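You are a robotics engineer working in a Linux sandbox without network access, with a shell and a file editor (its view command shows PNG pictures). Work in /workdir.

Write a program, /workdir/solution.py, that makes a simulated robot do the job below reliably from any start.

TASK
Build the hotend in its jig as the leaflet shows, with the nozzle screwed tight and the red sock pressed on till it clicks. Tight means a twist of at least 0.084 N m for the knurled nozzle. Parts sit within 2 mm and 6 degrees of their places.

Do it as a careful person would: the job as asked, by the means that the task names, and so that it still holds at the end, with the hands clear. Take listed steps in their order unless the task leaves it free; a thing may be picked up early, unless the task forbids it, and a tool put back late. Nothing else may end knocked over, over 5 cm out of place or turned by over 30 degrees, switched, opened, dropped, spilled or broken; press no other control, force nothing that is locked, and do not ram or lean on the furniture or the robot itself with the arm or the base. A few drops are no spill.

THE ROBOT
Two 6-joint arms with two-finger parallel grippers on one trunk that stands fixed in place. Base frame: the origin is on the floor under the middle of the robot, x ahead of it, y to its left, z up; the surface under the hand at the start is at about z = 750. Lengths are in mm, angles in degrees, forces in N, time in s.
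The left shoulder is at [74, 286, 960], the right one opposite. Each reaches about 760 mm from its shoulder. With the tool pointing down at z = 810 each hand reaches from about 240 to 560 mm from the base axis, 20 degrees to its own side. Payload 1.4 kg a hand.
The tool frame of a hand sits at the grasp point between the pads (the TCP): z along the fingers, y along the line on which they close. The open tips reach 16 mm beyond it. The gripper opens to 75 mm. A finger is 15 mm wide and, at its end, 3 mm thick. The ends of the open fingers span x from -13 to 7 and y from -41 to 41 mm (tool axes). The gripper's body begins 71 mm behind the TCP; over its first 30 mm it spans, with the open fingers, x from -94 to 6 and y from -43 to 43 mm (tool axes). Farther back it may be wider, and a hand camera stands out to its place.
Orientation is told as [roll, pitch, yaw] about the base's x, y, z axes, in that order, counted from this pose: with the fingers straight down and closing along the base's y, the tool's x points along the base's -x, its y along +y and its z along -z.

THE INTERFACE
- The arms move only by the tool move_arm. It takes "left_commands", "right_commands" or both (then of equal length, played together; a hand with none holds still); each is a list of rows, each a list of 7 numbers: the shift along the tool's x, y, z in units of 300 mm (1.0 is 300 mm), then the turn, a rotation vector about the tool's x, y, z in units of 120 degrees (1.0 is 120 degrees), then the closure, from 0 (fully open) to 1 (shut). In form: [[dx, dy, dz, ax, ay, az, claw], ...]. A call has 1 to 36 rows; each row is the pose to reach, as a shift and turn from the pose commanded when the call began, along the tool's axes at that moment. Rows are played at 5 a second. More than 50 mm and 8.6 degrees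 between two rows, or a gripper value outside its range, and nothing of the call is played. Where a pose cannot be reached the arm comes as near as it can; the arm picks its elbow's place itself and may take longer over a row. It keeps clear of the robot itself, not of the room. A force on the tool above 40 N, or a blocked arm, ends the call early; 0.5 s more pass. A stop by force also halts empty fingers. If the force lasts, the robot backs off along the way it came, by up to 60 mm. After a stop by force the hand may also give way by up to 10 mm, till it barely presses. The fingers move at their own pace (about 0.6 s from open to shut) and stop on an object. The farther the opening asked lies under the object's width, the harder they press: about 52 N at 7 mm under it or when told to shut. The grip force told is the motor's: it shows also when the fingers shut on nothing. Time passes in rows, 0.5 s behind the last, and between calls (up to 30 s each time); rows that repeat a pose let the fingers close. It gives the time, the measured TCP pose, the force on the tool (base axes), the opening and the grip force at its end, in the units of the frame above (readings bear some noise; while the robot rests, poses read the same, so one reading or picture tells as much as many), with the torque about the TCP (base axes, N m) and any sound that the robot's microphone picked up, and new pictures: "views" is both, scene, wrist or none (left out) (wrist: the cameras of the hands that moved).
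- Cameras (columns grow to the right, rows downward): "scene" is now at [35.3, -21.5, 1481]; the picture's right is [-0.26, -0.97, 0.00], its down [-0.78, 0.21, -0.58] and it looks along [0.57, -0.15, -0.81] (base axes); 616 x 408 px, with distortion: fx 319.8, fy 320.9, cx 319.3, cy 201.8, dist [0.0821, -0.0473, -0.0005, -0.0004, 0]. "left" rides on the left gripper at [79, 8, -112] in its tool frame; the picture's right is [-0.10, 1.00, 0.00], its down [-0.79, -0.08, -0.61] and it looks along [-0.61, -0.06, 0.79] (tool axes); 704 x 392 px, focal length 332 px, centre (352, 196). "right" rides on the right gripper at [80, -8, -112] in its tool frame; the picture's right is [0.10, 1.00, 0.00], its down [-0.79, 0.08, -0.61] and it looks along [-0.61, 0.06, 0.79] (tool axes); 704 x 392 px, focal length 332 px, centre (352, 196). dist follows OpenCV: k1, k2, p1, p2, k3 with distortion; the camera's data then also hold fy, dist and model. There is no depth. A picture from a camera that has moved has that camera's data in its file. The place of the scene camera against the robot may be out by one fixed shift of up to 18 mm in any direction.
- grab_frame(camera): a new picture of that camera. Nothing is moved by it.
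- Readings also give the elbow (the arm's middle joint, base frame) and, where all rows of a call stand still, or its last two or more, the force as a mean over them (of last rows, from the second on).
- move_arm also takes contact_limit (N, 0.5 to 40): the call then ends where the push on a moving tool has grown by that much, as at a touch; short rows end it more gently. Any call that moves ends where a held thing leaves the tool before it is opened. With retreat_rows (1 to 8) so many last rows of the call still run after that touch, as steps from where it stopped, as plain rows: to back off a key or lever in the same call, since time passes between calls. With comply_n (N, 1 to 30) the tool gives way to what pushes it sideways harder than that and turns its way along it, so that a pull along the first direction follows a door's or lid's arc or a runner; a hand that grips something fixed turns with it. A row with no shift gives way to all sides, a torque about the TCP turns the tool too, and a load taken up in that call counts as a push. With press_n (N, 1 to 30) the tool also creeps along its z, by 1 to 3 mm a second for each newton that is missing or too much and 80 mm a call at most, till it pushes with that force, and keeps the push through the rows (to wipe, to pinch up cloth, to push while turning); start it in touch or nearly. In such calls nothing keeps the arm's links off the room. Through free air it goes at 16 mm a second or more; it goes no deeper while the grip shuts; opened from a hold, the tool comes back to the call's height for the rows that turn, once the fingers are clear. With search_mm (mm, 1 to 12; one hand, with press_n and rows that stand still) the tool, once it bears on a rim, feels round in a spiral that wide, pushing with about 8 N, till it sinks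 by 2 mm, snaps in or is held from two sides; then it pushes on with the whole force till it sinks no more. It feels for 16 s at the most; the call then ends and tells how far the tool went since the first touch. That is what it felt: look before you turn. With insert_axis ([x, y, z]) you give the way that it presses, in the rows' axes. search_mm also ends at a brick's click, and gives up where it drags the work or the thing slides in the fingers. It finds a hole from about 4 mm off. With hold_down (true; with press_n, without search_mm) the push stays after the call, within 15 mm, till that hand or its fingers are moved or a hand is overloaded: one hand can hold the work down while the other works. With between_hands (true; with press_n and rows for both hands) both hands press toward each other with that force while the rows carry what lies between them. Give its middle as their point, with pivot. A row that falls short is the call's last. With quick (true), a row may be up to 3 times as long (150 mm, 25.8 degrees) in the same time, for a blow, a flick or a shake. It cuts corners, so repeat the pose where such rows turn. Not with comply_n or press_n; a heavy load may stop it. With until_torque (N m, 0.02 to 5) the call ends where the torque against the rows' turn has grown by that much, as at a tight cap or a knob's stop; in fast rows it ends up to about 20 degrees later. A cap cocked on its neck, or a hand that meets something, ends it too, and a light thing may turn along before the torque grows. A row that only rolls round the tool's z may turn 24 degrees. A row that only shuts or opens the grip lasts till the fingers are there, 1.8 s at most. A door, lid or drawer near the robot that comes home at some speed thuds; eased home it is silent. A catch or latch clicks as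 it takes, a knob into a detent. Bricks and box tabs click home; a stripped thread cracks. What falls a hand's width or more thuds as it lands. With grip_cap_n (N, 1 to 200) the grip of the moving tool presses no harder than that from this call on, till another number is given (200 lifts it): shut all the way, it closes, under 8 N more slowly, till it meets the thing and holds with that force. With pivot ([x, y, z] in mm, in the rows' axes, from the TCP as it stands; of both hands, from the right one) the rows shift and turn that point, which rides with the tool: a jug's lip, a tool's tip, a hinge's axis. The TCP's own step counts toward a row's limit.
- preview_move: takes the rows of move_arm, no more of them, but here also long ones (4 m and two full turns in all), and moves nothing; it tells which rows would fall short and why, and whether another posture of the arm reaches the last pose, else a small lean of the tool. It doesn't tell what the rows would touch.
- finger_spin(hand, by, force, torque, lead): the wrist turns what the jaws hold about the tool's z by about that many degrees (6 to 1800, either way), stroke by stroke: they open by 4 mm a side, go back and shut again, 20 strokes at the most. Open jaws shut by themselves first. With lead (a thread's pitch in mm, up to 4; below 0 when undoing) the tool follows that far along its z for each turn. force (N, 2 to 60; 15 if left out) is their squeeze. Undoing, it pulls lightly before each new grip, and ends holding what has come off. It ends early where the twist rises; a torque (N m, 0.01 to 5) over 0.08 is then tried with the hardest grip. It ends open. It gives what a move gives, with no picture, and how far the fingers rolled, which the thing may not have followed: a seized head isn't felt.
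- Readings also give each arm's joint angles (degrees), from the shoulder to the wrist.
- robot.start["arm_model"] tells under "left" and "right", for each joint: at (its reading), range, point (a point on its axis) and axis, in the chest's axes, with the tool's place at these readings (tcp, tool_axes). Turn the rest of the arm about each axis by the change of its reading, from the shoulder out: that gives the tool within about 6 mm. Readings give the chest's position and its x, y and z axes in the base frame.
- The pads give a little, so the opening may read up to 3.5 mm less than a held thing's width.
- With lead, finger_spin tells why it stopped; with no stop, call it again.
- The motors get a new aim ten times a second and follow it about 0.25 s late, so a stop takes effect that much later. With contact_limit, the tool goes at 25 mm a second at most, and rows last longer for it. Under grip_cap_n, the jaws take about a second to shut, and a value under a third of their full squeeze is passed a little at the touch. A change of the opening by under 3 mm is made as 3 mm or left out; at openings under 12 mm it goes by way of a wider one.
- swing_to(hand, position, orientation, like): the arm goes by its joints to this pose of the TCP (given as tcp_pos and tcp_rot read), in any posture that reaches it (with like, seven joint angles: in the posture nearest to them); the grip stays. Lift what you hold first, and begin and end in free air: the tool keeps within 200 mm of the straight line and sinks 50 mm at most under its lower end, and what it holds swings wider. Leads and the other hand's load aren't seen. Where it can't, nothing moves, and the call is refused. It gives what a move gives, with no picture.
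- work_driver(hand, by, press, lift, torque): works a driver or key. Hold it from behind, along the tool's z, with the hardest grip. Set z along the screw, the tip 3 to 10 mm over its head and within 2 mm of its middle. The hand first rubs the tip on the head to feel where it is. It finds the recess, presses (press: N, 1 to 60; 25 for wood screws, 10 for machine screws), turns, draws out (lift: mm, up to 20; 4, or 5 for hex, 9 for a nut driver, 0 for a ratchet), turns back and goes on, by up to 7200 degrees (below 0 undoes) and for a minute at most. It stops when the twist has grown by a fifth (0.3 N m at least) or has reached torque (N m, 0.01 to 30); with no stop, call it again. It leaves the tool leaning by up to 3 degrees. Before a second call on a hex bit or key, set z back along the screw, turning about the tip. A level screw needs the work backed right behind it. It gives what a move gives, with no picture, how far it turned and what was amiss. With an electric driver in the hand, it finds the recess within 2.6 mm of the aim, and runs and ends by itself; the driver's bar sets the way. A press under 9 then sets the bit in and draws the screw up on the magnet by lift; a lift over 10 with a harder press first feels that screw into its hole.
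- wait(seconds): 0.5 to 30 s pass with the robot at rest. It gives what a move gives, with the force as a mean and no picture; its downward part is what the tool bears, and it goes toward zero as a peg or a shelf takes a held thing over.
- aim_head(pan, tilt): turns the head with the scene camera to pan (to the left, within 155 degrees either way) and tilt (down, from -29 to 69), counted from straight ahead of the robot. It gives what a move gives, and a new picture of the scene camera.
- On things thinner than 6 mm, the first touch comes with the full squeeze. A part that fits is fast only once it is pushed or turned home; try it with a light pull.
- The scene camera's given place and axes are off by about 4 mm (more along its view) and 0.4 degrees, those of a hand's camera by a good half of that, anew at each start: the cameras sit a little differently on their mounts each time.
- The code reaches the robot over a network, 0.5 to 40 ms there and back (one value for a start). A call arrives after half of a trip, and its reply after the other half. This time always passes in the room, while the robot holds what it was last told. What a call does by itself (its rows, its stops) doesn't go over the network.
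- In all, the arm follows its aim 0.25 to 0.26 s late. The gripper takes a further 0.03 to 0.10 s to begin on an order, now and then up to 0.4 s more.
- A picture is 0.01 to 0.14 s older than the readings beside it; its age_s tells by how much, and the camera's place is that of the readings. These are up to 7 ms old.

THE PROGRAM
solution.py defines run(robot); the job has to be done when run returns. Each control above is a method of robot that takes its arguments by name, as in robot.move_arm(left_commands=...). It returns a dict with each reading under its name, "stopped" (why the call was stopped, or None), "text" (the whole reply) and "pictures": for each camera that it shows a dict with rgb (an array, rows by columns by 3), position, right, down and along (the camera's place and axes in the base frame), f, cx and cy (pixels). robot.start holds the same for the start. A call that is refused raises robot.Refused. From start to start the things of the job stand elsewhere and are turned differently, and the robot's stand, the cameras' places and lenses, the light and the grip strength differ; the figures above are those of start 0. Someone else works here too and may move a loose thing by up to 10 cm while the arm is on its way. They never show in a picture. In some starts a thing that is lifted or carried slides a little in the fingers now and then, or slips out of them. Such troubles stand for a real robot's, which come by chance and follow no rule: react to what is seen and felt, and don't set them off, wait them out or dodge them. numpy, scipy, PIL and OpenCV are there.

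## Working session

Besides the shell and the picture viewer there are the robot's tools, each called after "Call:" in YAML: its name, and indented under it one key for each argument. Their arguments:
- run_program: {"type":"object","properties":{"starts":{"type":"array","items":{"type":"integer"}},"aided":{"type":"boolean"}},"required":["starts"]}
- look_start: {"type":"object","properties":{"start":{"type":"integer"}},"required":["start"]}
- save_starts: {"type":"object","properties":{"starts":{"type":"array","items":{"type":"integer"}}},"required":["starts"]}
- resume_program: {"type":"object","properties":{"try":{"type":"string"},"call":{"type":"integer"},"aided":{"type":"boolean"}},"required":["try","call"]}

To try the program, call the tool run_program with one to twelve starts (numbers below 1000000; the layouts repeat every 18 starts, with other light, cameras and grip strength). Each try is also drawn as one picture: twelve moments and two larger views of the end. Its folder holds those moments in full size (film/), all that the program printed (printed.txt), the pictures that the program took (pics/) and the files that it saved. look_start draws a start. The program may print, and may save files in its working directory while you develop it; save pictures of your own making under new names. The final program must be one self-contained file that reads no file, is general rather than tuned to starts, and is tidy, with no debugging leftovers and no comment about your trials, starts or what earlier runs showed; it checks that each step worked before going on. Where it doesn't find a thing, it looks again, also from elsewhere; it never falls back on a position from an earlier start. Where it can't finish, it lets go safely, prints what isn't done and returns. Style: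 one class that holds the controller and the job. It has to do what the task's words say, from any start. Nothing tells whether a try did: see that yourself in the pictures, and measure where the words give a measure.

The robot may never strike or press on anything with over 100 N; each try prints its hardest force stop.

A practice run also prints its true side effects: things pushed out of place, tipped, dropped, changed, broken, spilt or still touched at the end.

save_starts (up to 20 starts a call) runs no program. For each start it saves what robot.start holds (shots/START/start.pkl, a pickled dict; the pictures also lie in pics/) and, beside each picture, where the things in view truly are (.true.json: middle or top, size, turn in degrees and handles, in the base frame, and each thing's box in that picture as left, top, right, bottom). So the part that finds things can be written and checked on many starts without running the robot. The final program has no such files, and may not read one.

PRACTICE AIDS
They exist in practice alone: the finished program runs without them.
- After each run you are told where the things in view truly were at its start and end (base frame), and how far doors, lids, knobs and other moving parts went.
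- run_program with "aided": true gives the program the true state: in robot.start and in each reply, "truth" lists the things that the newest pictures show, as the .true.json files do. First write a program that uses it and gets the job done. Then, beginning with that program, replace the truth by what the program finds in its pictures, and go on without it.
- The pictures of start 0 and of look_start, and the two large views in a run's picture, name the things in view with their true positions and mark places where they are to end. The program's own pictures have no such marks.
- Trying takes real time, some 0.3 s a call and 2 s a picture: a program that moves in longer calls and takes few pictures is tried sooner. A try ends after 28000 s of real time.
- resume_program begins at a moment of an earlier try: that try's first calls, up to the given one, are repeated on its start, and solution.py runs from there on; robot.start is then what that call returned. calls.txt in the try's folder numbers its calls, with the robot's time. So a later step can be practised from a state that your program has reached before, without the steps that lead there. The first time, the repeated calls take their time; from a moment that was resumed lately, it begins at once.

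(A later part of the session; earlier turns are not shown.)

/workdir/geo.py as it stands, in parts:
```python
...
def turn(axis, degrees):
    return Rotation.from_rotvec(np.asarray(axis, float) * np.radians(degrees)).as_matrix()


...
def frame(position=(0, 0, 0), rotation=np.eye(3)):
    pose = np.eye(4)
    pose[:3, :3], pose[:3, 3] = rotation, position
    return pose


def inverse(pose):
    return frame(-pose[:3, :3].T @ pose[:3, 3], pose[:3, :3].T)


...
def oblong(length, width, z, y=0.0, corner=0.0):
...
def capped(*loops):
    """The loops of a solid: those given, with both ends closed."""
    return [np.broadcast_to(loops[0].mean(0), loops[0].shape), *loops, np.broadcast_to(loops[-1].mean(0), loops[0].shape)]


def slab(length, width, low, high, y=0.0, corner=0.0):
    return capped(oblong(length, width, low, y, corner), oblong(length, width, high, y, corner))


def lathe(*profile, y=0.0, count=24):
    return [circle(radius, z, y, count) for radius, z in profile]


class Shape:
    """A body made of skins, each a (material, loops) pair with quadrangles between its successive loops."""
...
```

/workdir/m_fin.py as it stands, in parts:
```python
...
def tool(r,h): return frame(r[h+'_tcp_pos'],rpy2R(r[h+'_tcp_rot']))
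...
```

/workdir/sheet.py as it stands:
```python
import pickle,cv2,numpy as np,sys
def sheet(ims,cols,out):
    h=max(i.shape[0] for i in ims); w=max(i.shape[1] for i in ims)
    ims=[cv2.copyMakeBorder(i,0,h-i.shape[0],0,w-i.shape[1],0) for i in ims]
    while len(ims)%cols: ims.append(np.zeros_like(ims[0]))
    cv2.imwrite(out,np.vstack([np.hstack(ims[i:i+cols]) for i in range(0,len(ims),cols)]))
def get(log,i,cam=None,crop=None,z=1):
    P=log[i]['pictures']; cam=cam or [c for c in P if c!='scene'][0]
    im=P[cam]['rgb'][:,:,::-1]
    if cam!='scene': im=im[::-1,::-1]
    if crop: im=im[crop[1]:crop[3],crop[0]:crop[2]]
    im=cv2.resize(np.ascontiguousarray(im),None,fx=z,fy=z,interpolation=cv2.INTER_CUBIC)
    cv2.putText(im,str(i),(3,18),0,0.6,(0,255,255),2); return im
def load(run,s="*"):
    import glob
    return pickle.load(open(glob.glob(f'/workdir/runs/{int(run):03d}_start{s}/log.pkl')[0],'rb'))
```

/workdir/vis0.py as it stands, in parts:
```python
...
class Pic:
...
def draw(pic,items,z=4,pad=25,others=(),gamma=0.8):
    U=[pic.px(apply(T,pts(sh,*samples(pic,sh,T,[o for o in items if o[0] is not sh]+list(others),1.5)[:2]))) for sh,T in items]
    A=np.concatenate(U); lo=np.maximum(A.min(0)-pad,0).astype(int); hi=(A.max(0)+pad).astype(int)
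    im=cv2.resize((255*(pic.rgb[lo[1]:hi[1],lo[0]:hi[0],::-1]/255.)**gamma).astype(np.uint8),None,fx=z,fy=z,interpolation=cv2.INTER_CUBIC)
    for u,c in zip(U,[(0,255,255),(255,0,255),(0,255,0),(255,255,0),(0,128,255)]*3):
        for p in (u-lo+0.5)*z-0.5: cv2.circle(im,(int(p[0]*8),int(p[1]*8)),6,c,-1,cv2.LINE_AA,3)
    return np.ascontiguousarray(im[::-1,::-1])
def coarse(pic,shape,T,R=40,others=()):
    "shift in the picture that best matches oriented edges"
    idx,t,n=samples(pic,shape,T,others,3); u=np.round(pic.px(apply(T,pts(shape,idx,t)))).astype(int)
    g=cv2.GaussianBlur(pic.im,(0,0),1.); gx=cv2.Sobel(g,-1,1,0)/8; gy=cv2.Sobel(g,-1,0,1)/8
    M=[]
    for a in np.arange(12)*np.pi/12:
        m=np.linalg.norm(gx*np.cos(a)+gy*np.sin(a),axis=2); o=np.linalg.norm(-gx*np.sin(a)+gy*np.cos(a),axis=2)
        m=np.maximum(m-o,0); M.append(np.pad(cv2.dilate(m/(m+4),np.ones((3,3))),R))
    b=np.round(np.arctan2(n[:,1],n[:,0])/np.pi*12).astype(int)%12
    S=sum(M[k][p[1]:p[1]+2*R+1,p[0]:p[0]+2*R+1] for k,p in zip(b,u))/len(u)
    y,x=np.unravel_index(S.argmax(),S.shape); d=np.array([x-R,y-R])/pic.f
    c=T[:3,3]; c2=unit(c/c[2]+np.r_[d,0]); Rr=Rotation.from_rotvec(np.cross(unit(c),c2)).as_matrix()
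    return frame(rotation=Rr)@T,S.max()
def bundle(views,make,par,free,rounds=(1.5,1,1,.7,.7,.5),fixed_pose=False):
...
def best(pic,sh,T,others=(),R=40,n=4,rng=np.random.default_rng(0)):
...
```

View /workdir/v/a.png

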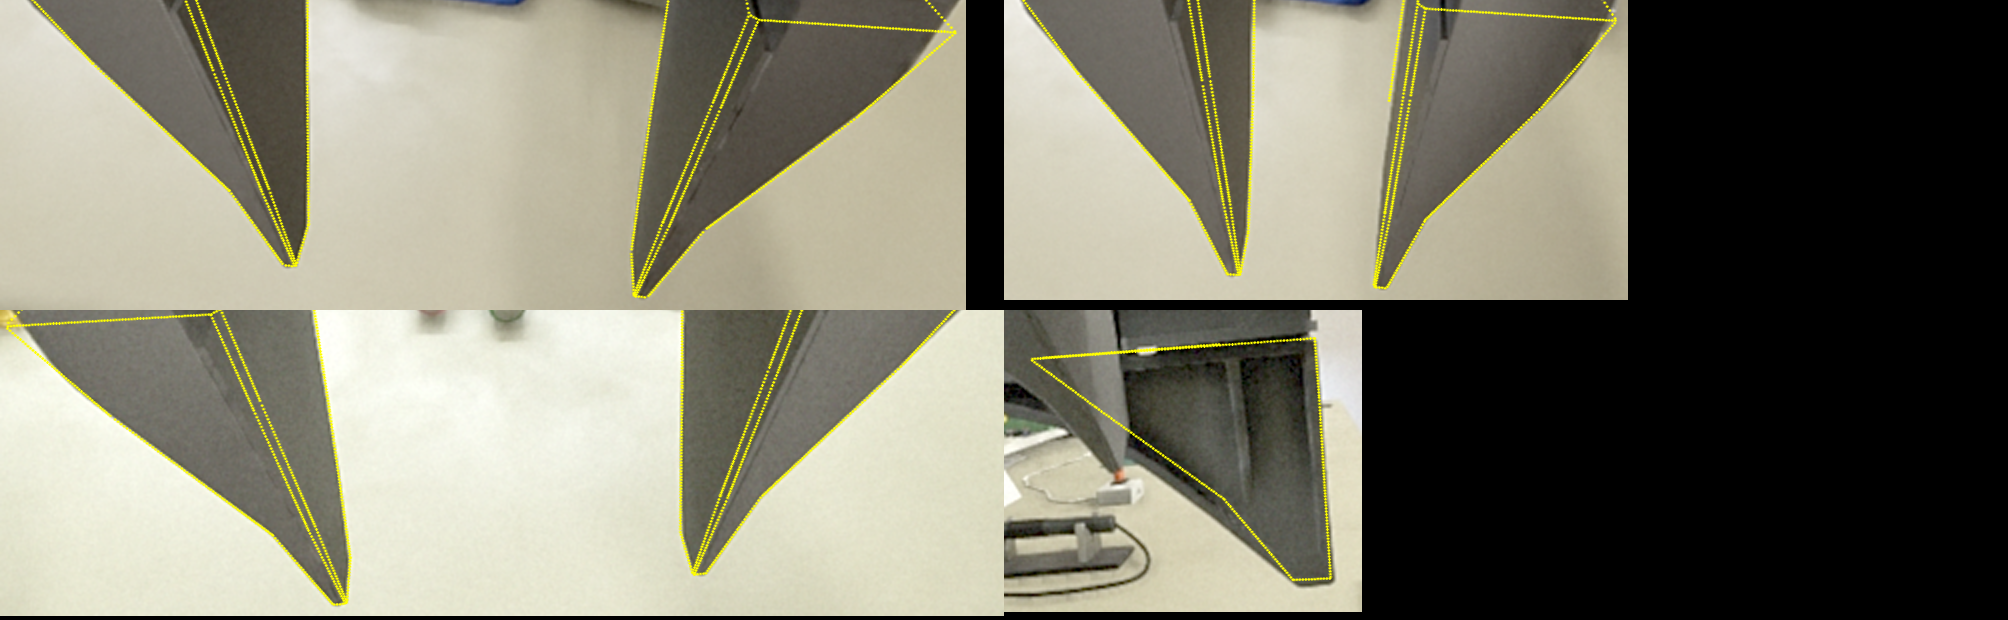

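```bash
cd /workdir; export OPENBLAS_NUM_THREADS=1
python3 - <<'E'
s=open('vis0.py').read()
a=s.index("    g=cv2.GaussianBlur(pic.im"); b=s.index("    b=np.round(np.arctan2")
s=s[:a]+"""    if not hasattr(pic,'M'):
        g=cv2.GaussianBlur(pic.im,(0,0),.8); gx=cv2.Sobel(g,-1,1,0)/8; gy=cv2.Sobel(g,-1,0,1)/8
        xx,xy,yy=[(p*q).sum(2) for p,q in((gx,gx),(gx,gy),(gy,gy))]; pic.M=[]
        for a in np.arange(12)*np.pi/12:
            m=np.sqrt(np.maximum((xx-yy)*np.float32(np.cos(2*a))+2*xy*np.float32(np.sin(2*a)),0)); pic.M.append(np.pad(cv2.GaussianBlur(m/(m+6),(0,0),.8),60))
    M=pic.M; u=u+60-R
"""+s[b:]
open('vis0.py','w').write(s)
E
cat > m_parts.py <<'E'
from vis0 import *; from sheet import *; from m_fin import tool
import inspect,sys
def fingers(w):
    return Shape(*[(9,capped(*[np.array([[f,s*w/2,z],[b,s*(w/2+i),z],[b,s*(w/2+i+2),z],[f,s*(w/2+o),z]]) for z,f,b,o,i in((16,4.5,-7,2.9,0),(-11,4.7,-26.5,7.6,0),(-42,5.1,-62,20.4,2.9),(-62,5.1,-90,27,3))])) for s in(1,-1)])
def cooler(sr=7,sh=10,fl=36,fw=30,fh=13,l=30,w=22,top=44,p=3.8,t=1.6,br=5.5,bh=48,hr=3.2,c=1.5):
    return Shape((0,lathe((0,0),(sr,0),(sr,sh))),(0,slab(fl,fw,sh,fh,0,c)),*[(0,slab(l,w,top-k*p-t,top-k*p,0,c)) for k in range(8)],(1,slab(l-6,w-6,fh,top-1)),
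      (0,lathe((br,top),(br,bh),(hr,bh),(hr,top),(0,top))))
def uwall(W,H,r,zc,gap,y0,y1):
    a0=np.arcsin(min(gap/2/r,.999)); A=np.linspace(a0,2*np.pi-a0,17); inner=[(gap/2,H)]+[(r*np.sin(a),zc+r*np.cos(a)) for a in A]+[(-gap/2,H)]
    outer=[(W/2,H)]*4+[(W/2,0)]*5+[(0,0)]+[(-W/2,0)]*5+[(-W/2,H)]*4
    return [np.array([[i[0],y0,i[1]],[o[0],y0,o[1]],[o[0],y1,o[1]],[i[0],y1,i[1]]]) for i,o in zip(inner,outer)]
def box(x0,x1,y0,y1,z0,z1): return [q+[(x0+x1)/2,0,0] for q in slab(x1-x0,y1-y0,z0,z1,(y0+y1)/2)]
def shroud(W=37,H=27,h=22,yb=21,yb2=18.5,ym2=-5,ym=-7.5,yf2=-18.5,yf=-21,wi=31,wf=31,r=13,zc=17,g=17,g2=23,fz=2):
    return Shape((3,capped(*uwall(W,H,r,zc,g,yb2,yb))),(3,capped(*uwall(W,H,r,zc,g,ym,ym2))),(3,capped(*uwall(W,h,r,zc,g2,yf,yf2))),
      *[(3,[q*[s,1,1] for q in b]) for s in(1,-1) for b in(box(wi/2,W/2,ym2,yb2,0,H),box(wf/2,W/2,yf2,ym,0,h))],(3,box(-wf/2,wf/2,yf2,ym,0,fz)))
def stand(loops): return [q[:,[0,2,1]] for q in loops]
def fan(l=30,t=10,c=2.5,hr=5.5,h=30,sl=36,sw=15,sh=5):
    return Shape((4,stand(slab(l,h,-t/2,t/2,h/2,c))),(5,stand(lathe((hr,-t/2-.1),(0,-t/2-.1),y=15))),(2,slab(sl,sw,0,sh)))
def ring(r=9,h=10,ri=6): return Shape((6,lathe((ri,0),(r,0),(r,h),(ri,h),(ri,0))))
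def core(r=10,h=16,sh=4,sr=5.5,ri=3.5): return Shape((7,lathe((ri,0),(sr,0),(sr,sh),(r,sh),(r,h),(ri,h),(ri,0))))
def nozzle(sr=2.8,k0=30,k1=39,kr=6.4,cr=3,c1=41,h=44,tr=6,ti=4,th=22): return Shape((0,lathe((0,0),(sr,0),(sr,k0))),(8,lathe((sr,k0),(kr,k0),(kr,k1),(cr,k1),(cr,c1),(.5,h),(0,h))),(2,lathe((tr,0),(tr,th),(ti,th),(ti,0))))
def sock(r=13,h=22,ri=10.2,hr=4,hz=20): return Shape((10,lathe((ri,0),(r,0),(r,h),(hr,h),(hr,hz),(ri,hz),(ri,0))))
def tray(l=320,w=96,h=8,fz=4,t=3,c=8): return Shape((11,[oblong(l,w,0,0,c),oblong(l,w,h,0,c),oblong(l-2*t,w-2*t,h,0,c-t),oblong(l-2*t,w-2*t,fz,0,c-t),oblong(1,1,fz,0,.3)]))
def defaults(f): return {k:v.default for k,v in inspect.signature(f).parameters.items()}
def measure(f,name,views,fixed,n=6,z=4,over={},rounds=(2,2,1.5,1.5,1,1,.7,.7),R=40):
    V=[]; par={**defaults(f),**over}; sh=f(**par); cache={}
    for run,s,i in views:
        if (run,s) not in cache: cache[run,s]=load(run,s)
        L=cache[run,s]; r=L[i]; h=[c for c in r['pictures'] if c!='scene'][0]; t=[t for t in r['truth'] if t['name']==name][0]
        pic=Pic(r['pictures'][h]); W=frame([*t['centre'][:2],t['foot_top_z'][0]],turn(Z,t['yaw'])); oth=[(fingers(r[h+'_width']),inverse(pic.pose)@tool(r,h))]
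        sc,k,T,H=best(pic,sh,inverse(pic.pose)@W,oth,R,n); V.append([pic,T,oth])
    par=bundle(V,f,par,[k for k in par if k not in fixed],rounds); sh=f(**par)
    return [draw(v[0],[(sh,v[1])],z,6,v[2]) for v in V]
if __name__=='__main__':
    a=measure(cooler,'finned cooler',[(4,0,i) for i in(21,22,23,24,25)],('fl','fw','bh'))
    b=measure(shroud,'fan shroud',[(4,0,i) for i in(27,28,29,30,31)],('W','yb','yf'),z=3.2)
    sheet(a+b,5,'v/a.png')
E
time python3 m_parts.py
```

```text
sr=5.26,sh=12.52,fh=14.43,l=28.29,w=22.06,top=44.03,p=3.59,t=1.78,br=5.59,hr=3.33,c=1.75 | weak: ['sr']
H=26.77,h=22.64,yb2=17.86,ym2=-4.21,ym=-7.61,yf2=-17.83,wi=28.95,wf=30.96,r=12.56,zc=16.54,g=14.43,g2=21.72,fz=2.69 | weak: []
real	0m30.547s
user	0m22.719s
sys	0m7.754s
```

View /workdir/v/a.png

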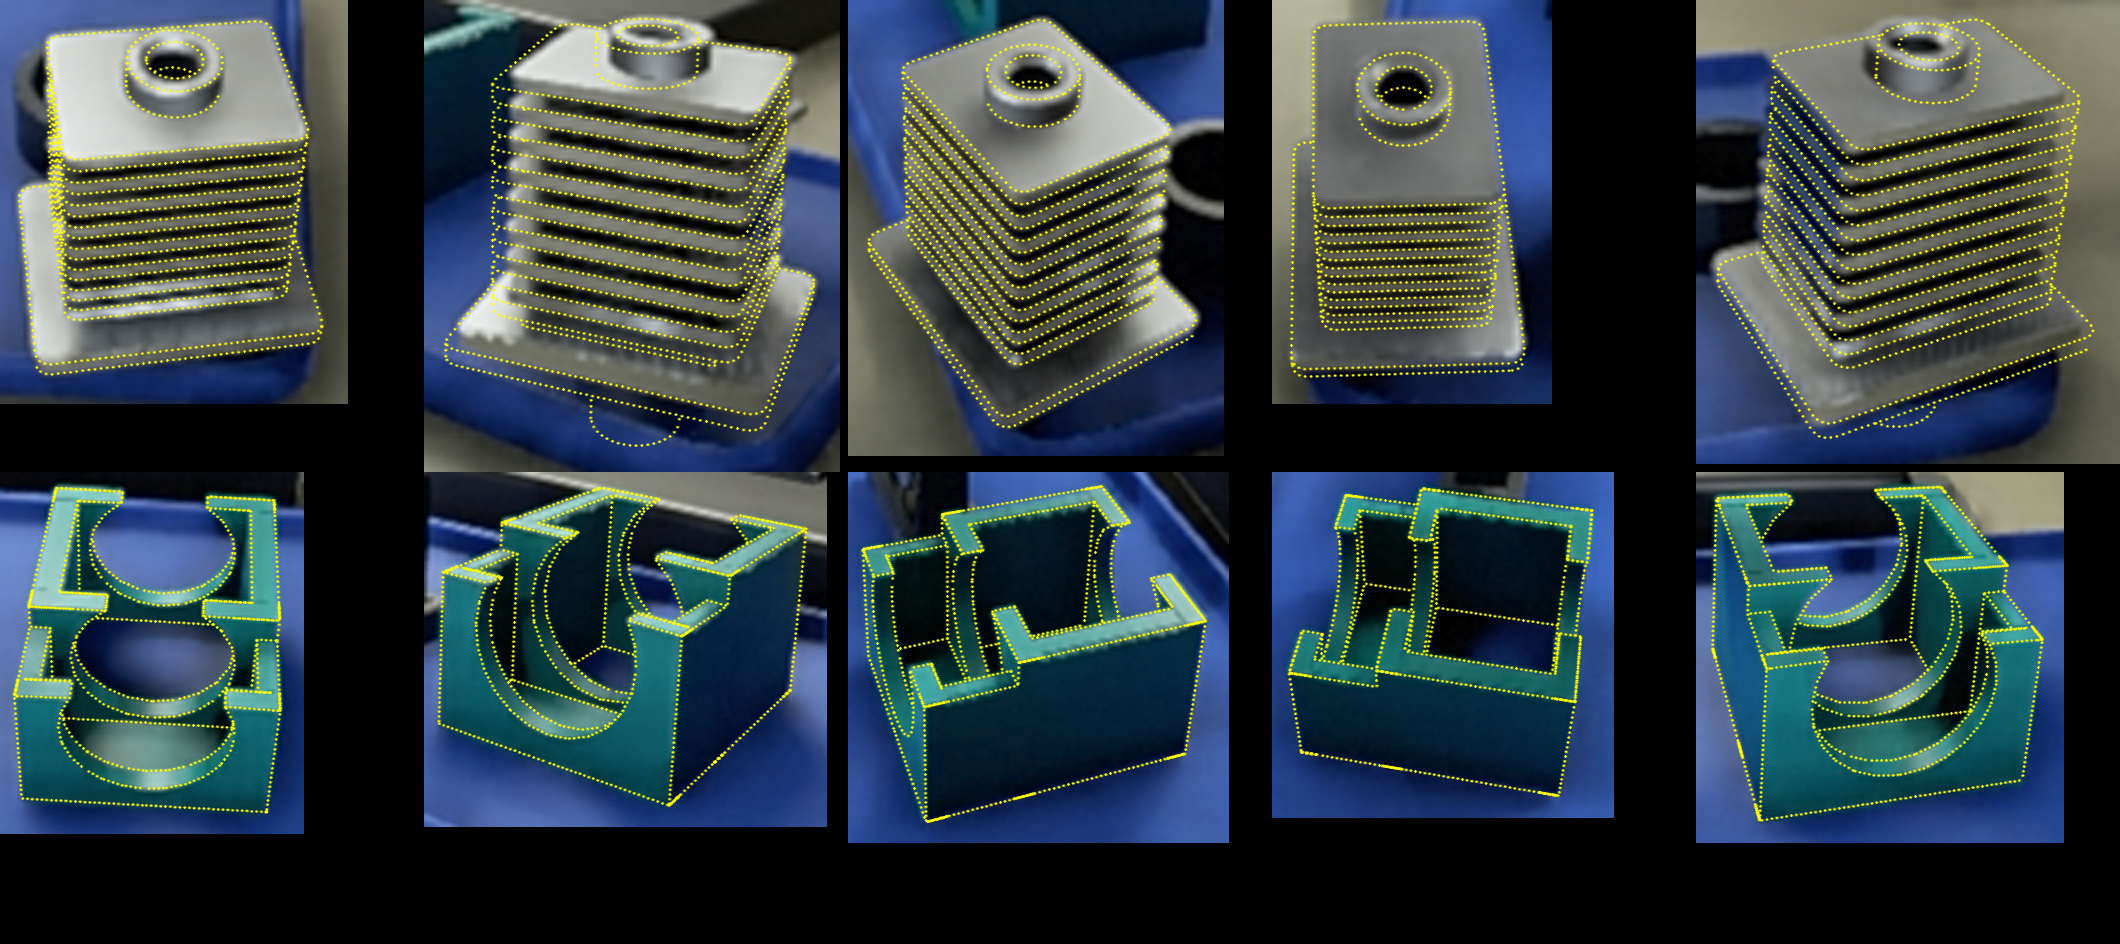

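```bash
cd /workdir; export OPENBLAS_NUM_THREADS=1; cat > m2.py <<'E'
from m_parts import *
measure(cooler,'finned cooler',[(4,0,i) for i in(21,23,24)],('fl','fw','bh','sr'),over=dict(sh=12,fh=14.5,l=28,w=22,p=3.6,t=1.8))
a=measure(fan,'small fan',[(4,0,i) for i in(33,34,35,36)],('l','h'),z=4,R=25)
b=measure(ring,'insulator ring',[(4,0,i) for i in(40,41,42,45)],('r',),z=6,R=25)
c=measure(core,'heater core',[(4,0,i) for i in(35,40,41,45)],('r','h','sr'),z=6,R=20)
d=measure(nozzle,'knurled nozzle',[(4,0,i) for i in(40,41,42,43,44,45)],('h',),z=3,R=25)
e=measure(sock,'silicone sock',[(3,0,11),(3,0,10)],('r','ri','hz'),z=4,R=25)
sheet(a[:3]+b[:3]+c[1:3]+d[:3]+e[:1],6,'v/a.png')
E
time python3 m2.py
```

```text
sh=13.35,fh=15.37,l=28.04,w=21.95,top=44.78,p=3.59,t=1.85,br=5.68,hr=2.85,c=1.76 | weak: ['sh', 'fh']
t=10.08,c=2.74,hr=5.69,sl=37.03,sw=17.55,sh=6.15 | weak: ['c', 'sw']
h=10.23,ri=5.63 | weak: ['h']
sh=4.35,ri=3.13 | weak: ['sh', 'ri']
sr=2.62,k0=30.20,k1=38.51,kr=6.32,cr=2.91,c1=40.54,tr=5.98,ti=3.50,th=21.48 | weak: ['c1']Traceback (most recent call last):
  File "/workdir/m2.py", line 7, in <module>
    e=measure(sock,'silicone sock',[(3,0,11),(3,0,10)],('r','ri','hz'),z=4,R=25)
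  File "/workdir/m_parts.py", line 29, in measure
    L=cache[run,s]; r=L[i]; h=[c for c in r['pictures'] if c!='scene'][0]; t=[t for t in r['truth'] if t['name']==name][0]
                      ~^^^
IndexError: list index out of range

real	0m23.832s
user	0m18.690s
sys	0m5.067s
```

View /workdir/v/a.png

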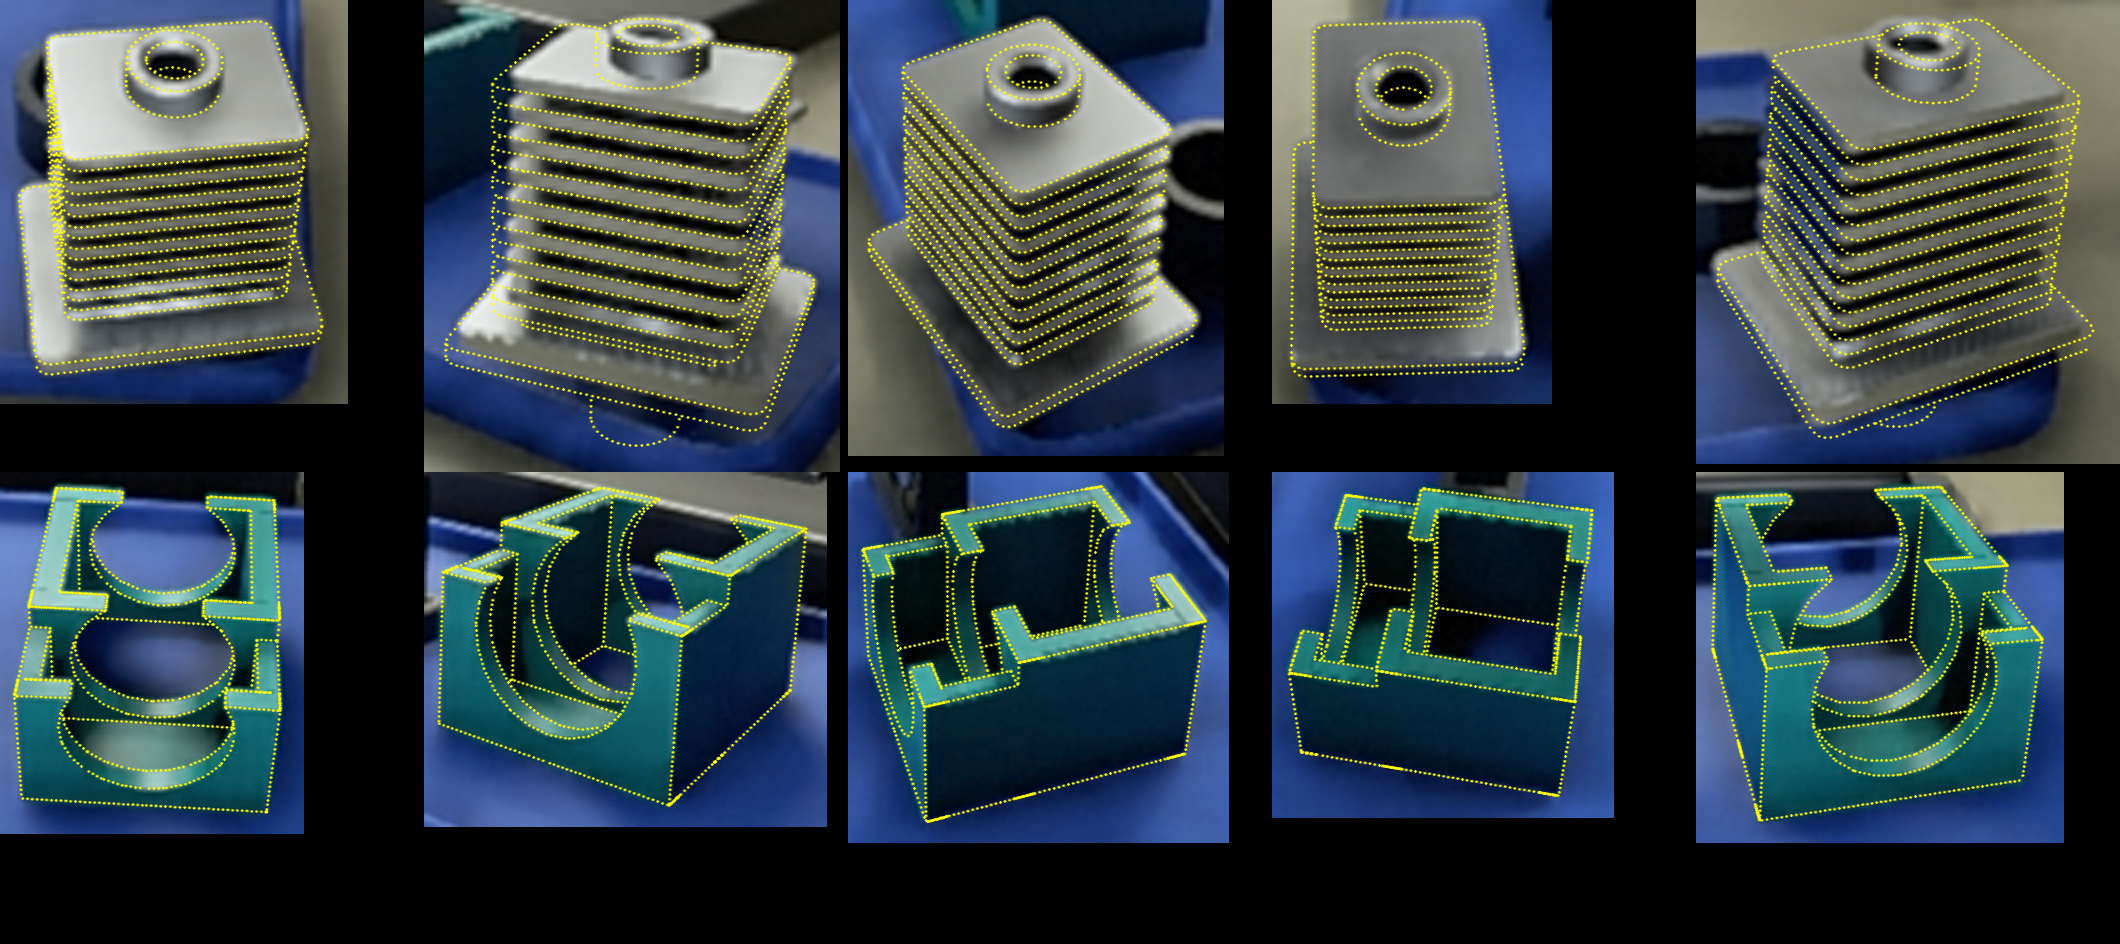

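```bash
cd /workdir; ls; wc -l *.py
```

```text
__pycache__
an1.py
an2.py
an3.py
an4.py
dev.py
geo.py
jigfits.pkl
kin.py
m2.py
m_fin.py
m_fin2.py
m_jig.py
m_parts.py
mont.py
pics
runs
sheet.py
shots
solution.py
start0
tab.py
v
vis0.py
   19 an1.py
   19 an2.py
   46 an3.py
   10 an4.py
   41 dev.py
  108 geo.py
   51 kin.py
    8 m2.py
   19 m_fin.py
   39 m_fin2.py
   15 m_jig.py
   37 m_parts.py
   10 mont.py
   16 sheet.py
   21 solution.py
   20 tab.py
   96 vis0.py
  575 total
```

```bash
cd /workdir; cat geo.py kin.py dev.py
```

```text
import cv2
import numpy as np
from scipy.spatial.transform import Rotation

X, Y, Z = np.eye(3)


def turn(axis, degrees):
    return Rotation.from_rotvec(np.asarray(axis, float) * np.radians(degrees)).as_matrix()


def rotvec(rotation):
    return Rotation.from_matrix(rotation).as_rotvec()


def frame(position=(0, 0, 0), rotation=np.eye(3)):
    pose = np.eye(4)
    pose[:3, :3], pose[:3, 3] = rotation, position
    return pose


def inverse(pose):
    return frame(-pose[:3, :3].T @ pose[:3, 3], pose[:3, :3].T)


def apply(pose, points):
    return np.asarray(points) @ pose[:3, :3].T + pose[:3, 3]


def nudged(pose, step):
    """The pose shifted by step[:3] and turned about its own origin by step[3:] (radians), in outer axes."""
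    return frame(pose[:3, 3] + step[:3], Rotation.from_rotvec(step[3:]).as_matrix() @ pose[:3, :3])


def offset(pose, other):
    """The step that nudges `other` into `pose`."""
    return np.r_[pose[:3, 3] - other[:3, 3], rotvec(pose[:3, :3] @ other[:3, :3].T)]


def unit(vectors):
    vectors = np.asarray(vectors, float)
    return vectors / np.maximum(np.linalg.norm(vectors, axis=-1, keepdims=True), 1e-9)


def circle(radius, z, y=0.0, count=24):
    angles = (np.arange(count) + 0.5) * 2 * np.pi / count
    radius = radius * 1.005
    return np.c_[radius * np.cos(angles), y + radius * np.sin(angles), np.full(count, z)]


def oblong(length, width, z, y=0.0, corner=0.0):
    if not corner:
        return np.array([[a * length / 2, y + b * width / 2, z] for a, b in ((1, 1), (-1, 1), (-1, -1), (1, -1))])
    angles = np.radians([0, 30, 60, 90])
    centres = oblong(length - 2 * corner, width - 2 * corner, z, y)
    return np.array([centre + corner * np.array([np.cos(a + k * np.pi / 2), np.sin(a + k * np.pi / 2), 0])
                     for k, centre in enumerate(centres) for a in angles])


def capped(*loops):
    """The loops of a solid: those given, with both ends closed."""
    return [np.broadcast_to(loops[0].mean(0), loops[0].shape), *loops, np.broadcast_to(loops[-1].mean(0), loops[0].shape)]


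def slab(length, width, low, high, y=0.0, corner=0.0):
    return capped(oblong(length, width, low, y, corner), oblong(length, width, high, y, corner))


def lathe(*profile, y=0.0, count=24):
    return [circle(radius, z, y, count) for radius, z in profile]


class Shape:
    """A body made of skins, each a (material, loops) pair with quadrangles between its successive loops."""

    def __init__(self, *skins):
        triangles, materials, edges, normals = [], [], [], []
        for material, loops in skins:
            here = np.array(loops, float)
            ahead = np.roll(here, -1, 1)
            a, b, c, d = here[:-1], ahead[:-1], ahead[1:], here[1:]
            normal = unit(np.cross(c - a, d - b))
            both = np.concatenate([np.stack([a, b, c], 2), np.stack([a, c, d], 2)]).reshape(-1, 3, 3)
            both = both[np.linalg.norm(np.cross(both[:, 1] - both[:, 0], both[:, 2] - both[:, 0]), axis=1) > 1e-6]
            triangles.append(both)
            materials += [material] * len(both)
            before = np.concatenate([-normal[:1], normal])
            after = np.concatenate([normal, -normal[-1:]])
            edges += [np.stack([here, ahead], 2), np.stack([a, d], 2)]
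            normals += [np.stack([before, after], 2), np.stack([np.roll(normal, 1, 1), normal], 2)]
        self.triangles, self.materials = np.concatenate(triangles), np.array(materials)
        edges, normals = (np.concatenate([part.reshape(-1, 2, 3) for part in parts]) for parts in (edges, normals))
        bend = (normals[:, 0] * normals[:, 1]).sum(1)
        real = (np.linalg.norm(edges[:, 1] - edges[:, 0], axis=1) > 1e-6) & (bend < 0.9999)
        self.edges, self.normals, self.sharp = edges[real], normals[real], bend[real] < 0.8
        self.corners = np.unique(self.triangles.reshape(-1, 3).round(2), axis=0)


def cast(triangles, rays):
    """Depth and index of the first triangle (camera frame) met by each ray (x, y, 1)."""
    a, b, c = triangles.transpose(1, 0, 2)
    sides = np.stack([np.cross(b, c), np.cross(c, a), np.cross(a, b)])
    volume = (a * sides[0]).sum(1)
    sides = (sides / np.where(np.abs(volume) < 1e-9, 1e-9, volume)[:, None]).transpose(0, 2, 1)
    u, v, w = rays @ sides[0], rays @ sides[1], rays @ sides[2]
    nearness = (u + v + w) * (np.minimum(np.minimum(u, v), w) >= 0)
    index = nearness.argmax(1)
    return 1 / np.maximum(nearness[np.arange(len(rays)), index], 1e-6), index
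import numpy as np, pickle
from scipy.spatial.transform import Rotation as Rot
R0=np.diag([-1.,1,-1])
def rpy2R(r): return Rot.from_euler('xyz',r,degrees=True).as_matrix()@R0
def R2rpy(R): return Rot.from_matrix(R@R0).as_euler('xyz',degrees=True)
IDX=[0,1,3,4,5,6]
def rod(a,t):
    K=np.array([[0,-a[2],a[1]],[a[2],0,-a[0]],[-a[1],a[0],0]])
    return np.eye(3)+np.sin(t)*K+(1-np.cos(t))*K@K
class Arm:
    def __init__(s,m,chest):
        s.at=np.array(m['at'])[IDX]; s.rng=np.array(m['range'])[IDX]
        s.pt=np.array(m['point'])[IDX]+chest; ax=np.array(m['axis'])[IDX]; s.ax=ax/np.linalg.norm(ax,axis=1)[:,None]
        s.tcp=np.array(m['tcp'])+chest; s.R=Rot.from_matrix(np.array(m['tool_axes']).T).as_matrix()
    def fk(s,q,full=False):
        R=np.eye(3); t=np.zeros(3); P=[];A=[]
        for i in range(6):
            P.append(R@s.pt[i]+t); A.append(R@s.ax[i])
            Ri=rod(s.ax[i],np.radians(q[i]-s.at[i])); t=t+R@(s.pt[i]-Ri@s.pt[i]); R=R@Ri
        p=R@s.tcp+t
        if full: return p,R@s.R,np.array(P),np.array(A)
        return p,R@s.R
    def ik(s,p,R,q0=None,it=40):
        q=np.array(s.at if q0 is None else q0,float)
        for _ in range(it):
            pp,RR,P,A=s.fk(q,True)
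            e=np.r_[p-pp,200*Rot.from_matrix(R@RR.T).as_rotvec()]
            if np.linalg.norm(e)<0.02: break
            J=np.vstack([np.cross(A,pp-P).T,200*A.T])
            dq=np.linalg.solve(J.T@J+4*np.eye(6),J.T@e); dq*=min(1,0.4/np.abs(dq).max())
            q=np.clip(q+np.degrees(dq),s.rng[:,0],s.rng[:,1])
        return q,np.linalg.norm(e)
if __name__=='__main__':
    d=pickle.load(open('shots/0/start.pkl','rb'))
    A={h:Arm(d['arm_model'][h],np.array(d['chest position'])) for h in('left','right')}
    for r in pickle.load(open('runs/003_start0/log.pkl','rb')):
        q=np.array(r['right_joint angles'])[IDX]; p,R=A['right'].fk(q)
        print(np.round(p-r['right_tcp_pos'],1),np.round(R2rpy(R)-r['right_tcp_rot'],2))
    a=A['right']
    p,R,P,Ax=a.fk(np.array([0,0,0,90,90,90,0])[IDX],True); print(p,R,P,Ax,sep='\n')
    for z in (770,810,850,890):
      for pitch in (0,-10,-20,-30,-45):
        row=[]
        for yaw in (0,30,60,90,120):
            best=0;q=None
            for r in range(350,750,5):
                RR=Rot.from_euler('y',pitch,degrees=True).as_matrix()@rpy2R([0,0,yaw])
                q,e=a.ik(np.array([60+r,-300,z]),RR,q)
                if e<0.5: best=r
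            row.append(best)
        print(z,pitch,row)
import numpy as np, pickle, sys
from kin import *
class Dev:
    def __init__(s,robot):
        s.r=robot; s.out=open('log.txt','w'); st=robot.start; s.last=st; s.log=[st]
        s.cmd={h:(np.array(st[h+'_tcp_pos']),rpy2R(st[h+'_tcp_rot'])) for h in('left','right')}
        s.claw={h:0. for h in s.cmd}
        am=st.get('arm_model') or pickle.load(open('/workdir/shots/0/start.pkl','rb'))['arm_model']
        s.arm={h:Arm(am[h],np.array(st['chest position'])) for h in s.cmd}
        s.truth={t['name']:t for t in st.get('truth',[])}
    def rec(s,r,tag=''):
        s.last=r; r['tag']=tag; r['cmd']=dict(s.cmd); s.log.append(r)
        for t in r.get('truth',[]): s.truth[t['name']]=t
        return r
    def meas(s,h): return np.array(s.last[h+'_tcp_pos']),rpy2R(s.last[h+'_tcp_rot'])
    def show(s,h,tag=''):
        r=s.last; p,R=s.meas(h); pc,Rc=s.cmd[h]
        extra=[l for l in r['text'].split('\n') if not l.startswith(('time','left_','right_','chest','head pan')) and 'joints allow' not in l]
        print(f"#{len(s.log)-1} t={r['time']} {tag} {h} p={p} rpy={r[h+'_tcp_rot']} e={np.round(p-pc,1)} er={np.round(Rot.from_matrix(R@Rc.T).as_rotvec(degrees=True),1)} F={r.get(h+'_mean force',r[h+'_force'])} w={r[h+'_width']} g={r[h+'_finger_force']} stop={r['stopped']}",*extra,file=s.out,flush=True)
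    def go(s,h,p,R=None,claw=None,views='none',step=30,hold=1,tag='',**kw):
        p0,Ra=s.cmd[h]; p=np.array(p,float)
        Rb=Ra if R is None else (R if np.shape(R)==(3,3) else rpy2R(R))
        if claw is not None: s.claw[h]=claw
        d=Ra.T@(p-p0); rv=Rot.from_matrix(Ra.T@Rb).as_rotvec(degrees=True)
        n=int(min(36-hold,max(1,np.ceil(np.linalg.norm(d)/step),np.ceil(np.linalg.norm(rv)/7))))
        rows=[[*(d*k/n/300),*(rv*k/n/120),s.claw[h]] for k in range(1,n+1)]
        rows+=[rows[-1]]*hold
        r=s.r.move_arm(**{h+'_commands':[[float(x) for x in q] for q in rows]},views=views,**kw)
        s.cmd[h]=(p,Rb); s.rec(r,tag); s.show(h,tag)
        if r['stopped'] or 'out of reach' in r['text'] or 'press_n' in kw: s.cmd[h]=s.meas(h)
        return r
    def swing(s,h,p,R):
        R=R if np.shape(R)==(3,3) else rpy2R(R)
        r=s.r.swing_to(hand=h,position=[float(x) for x in p],orientation=[float(x) for x in R2rpy(R)]); s.cmd[h]=(np.array(p,float),R); s.rec(r,'swing'); s.show(h)
    def reach(s,h,p,R):
        R=R if np.shape(R)==(3,3) else rpy2R(R)
        q,e=s.arm[h].ik(np.array(p,float),R,np.array(s.last[h+'_joint angles'])[IDX]); return e<0.5
    def save(s): pickle.dump(s.log,open('log.pkl','wb'))
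def ori(yaw,pitch=0,roll=0):
    "turn about z by yaw after leaning about the tool's own axes"
    return Rot.from_euler('ZYX',[yaw,pitch,roll],degrees=True).as_matrix()@R0
```

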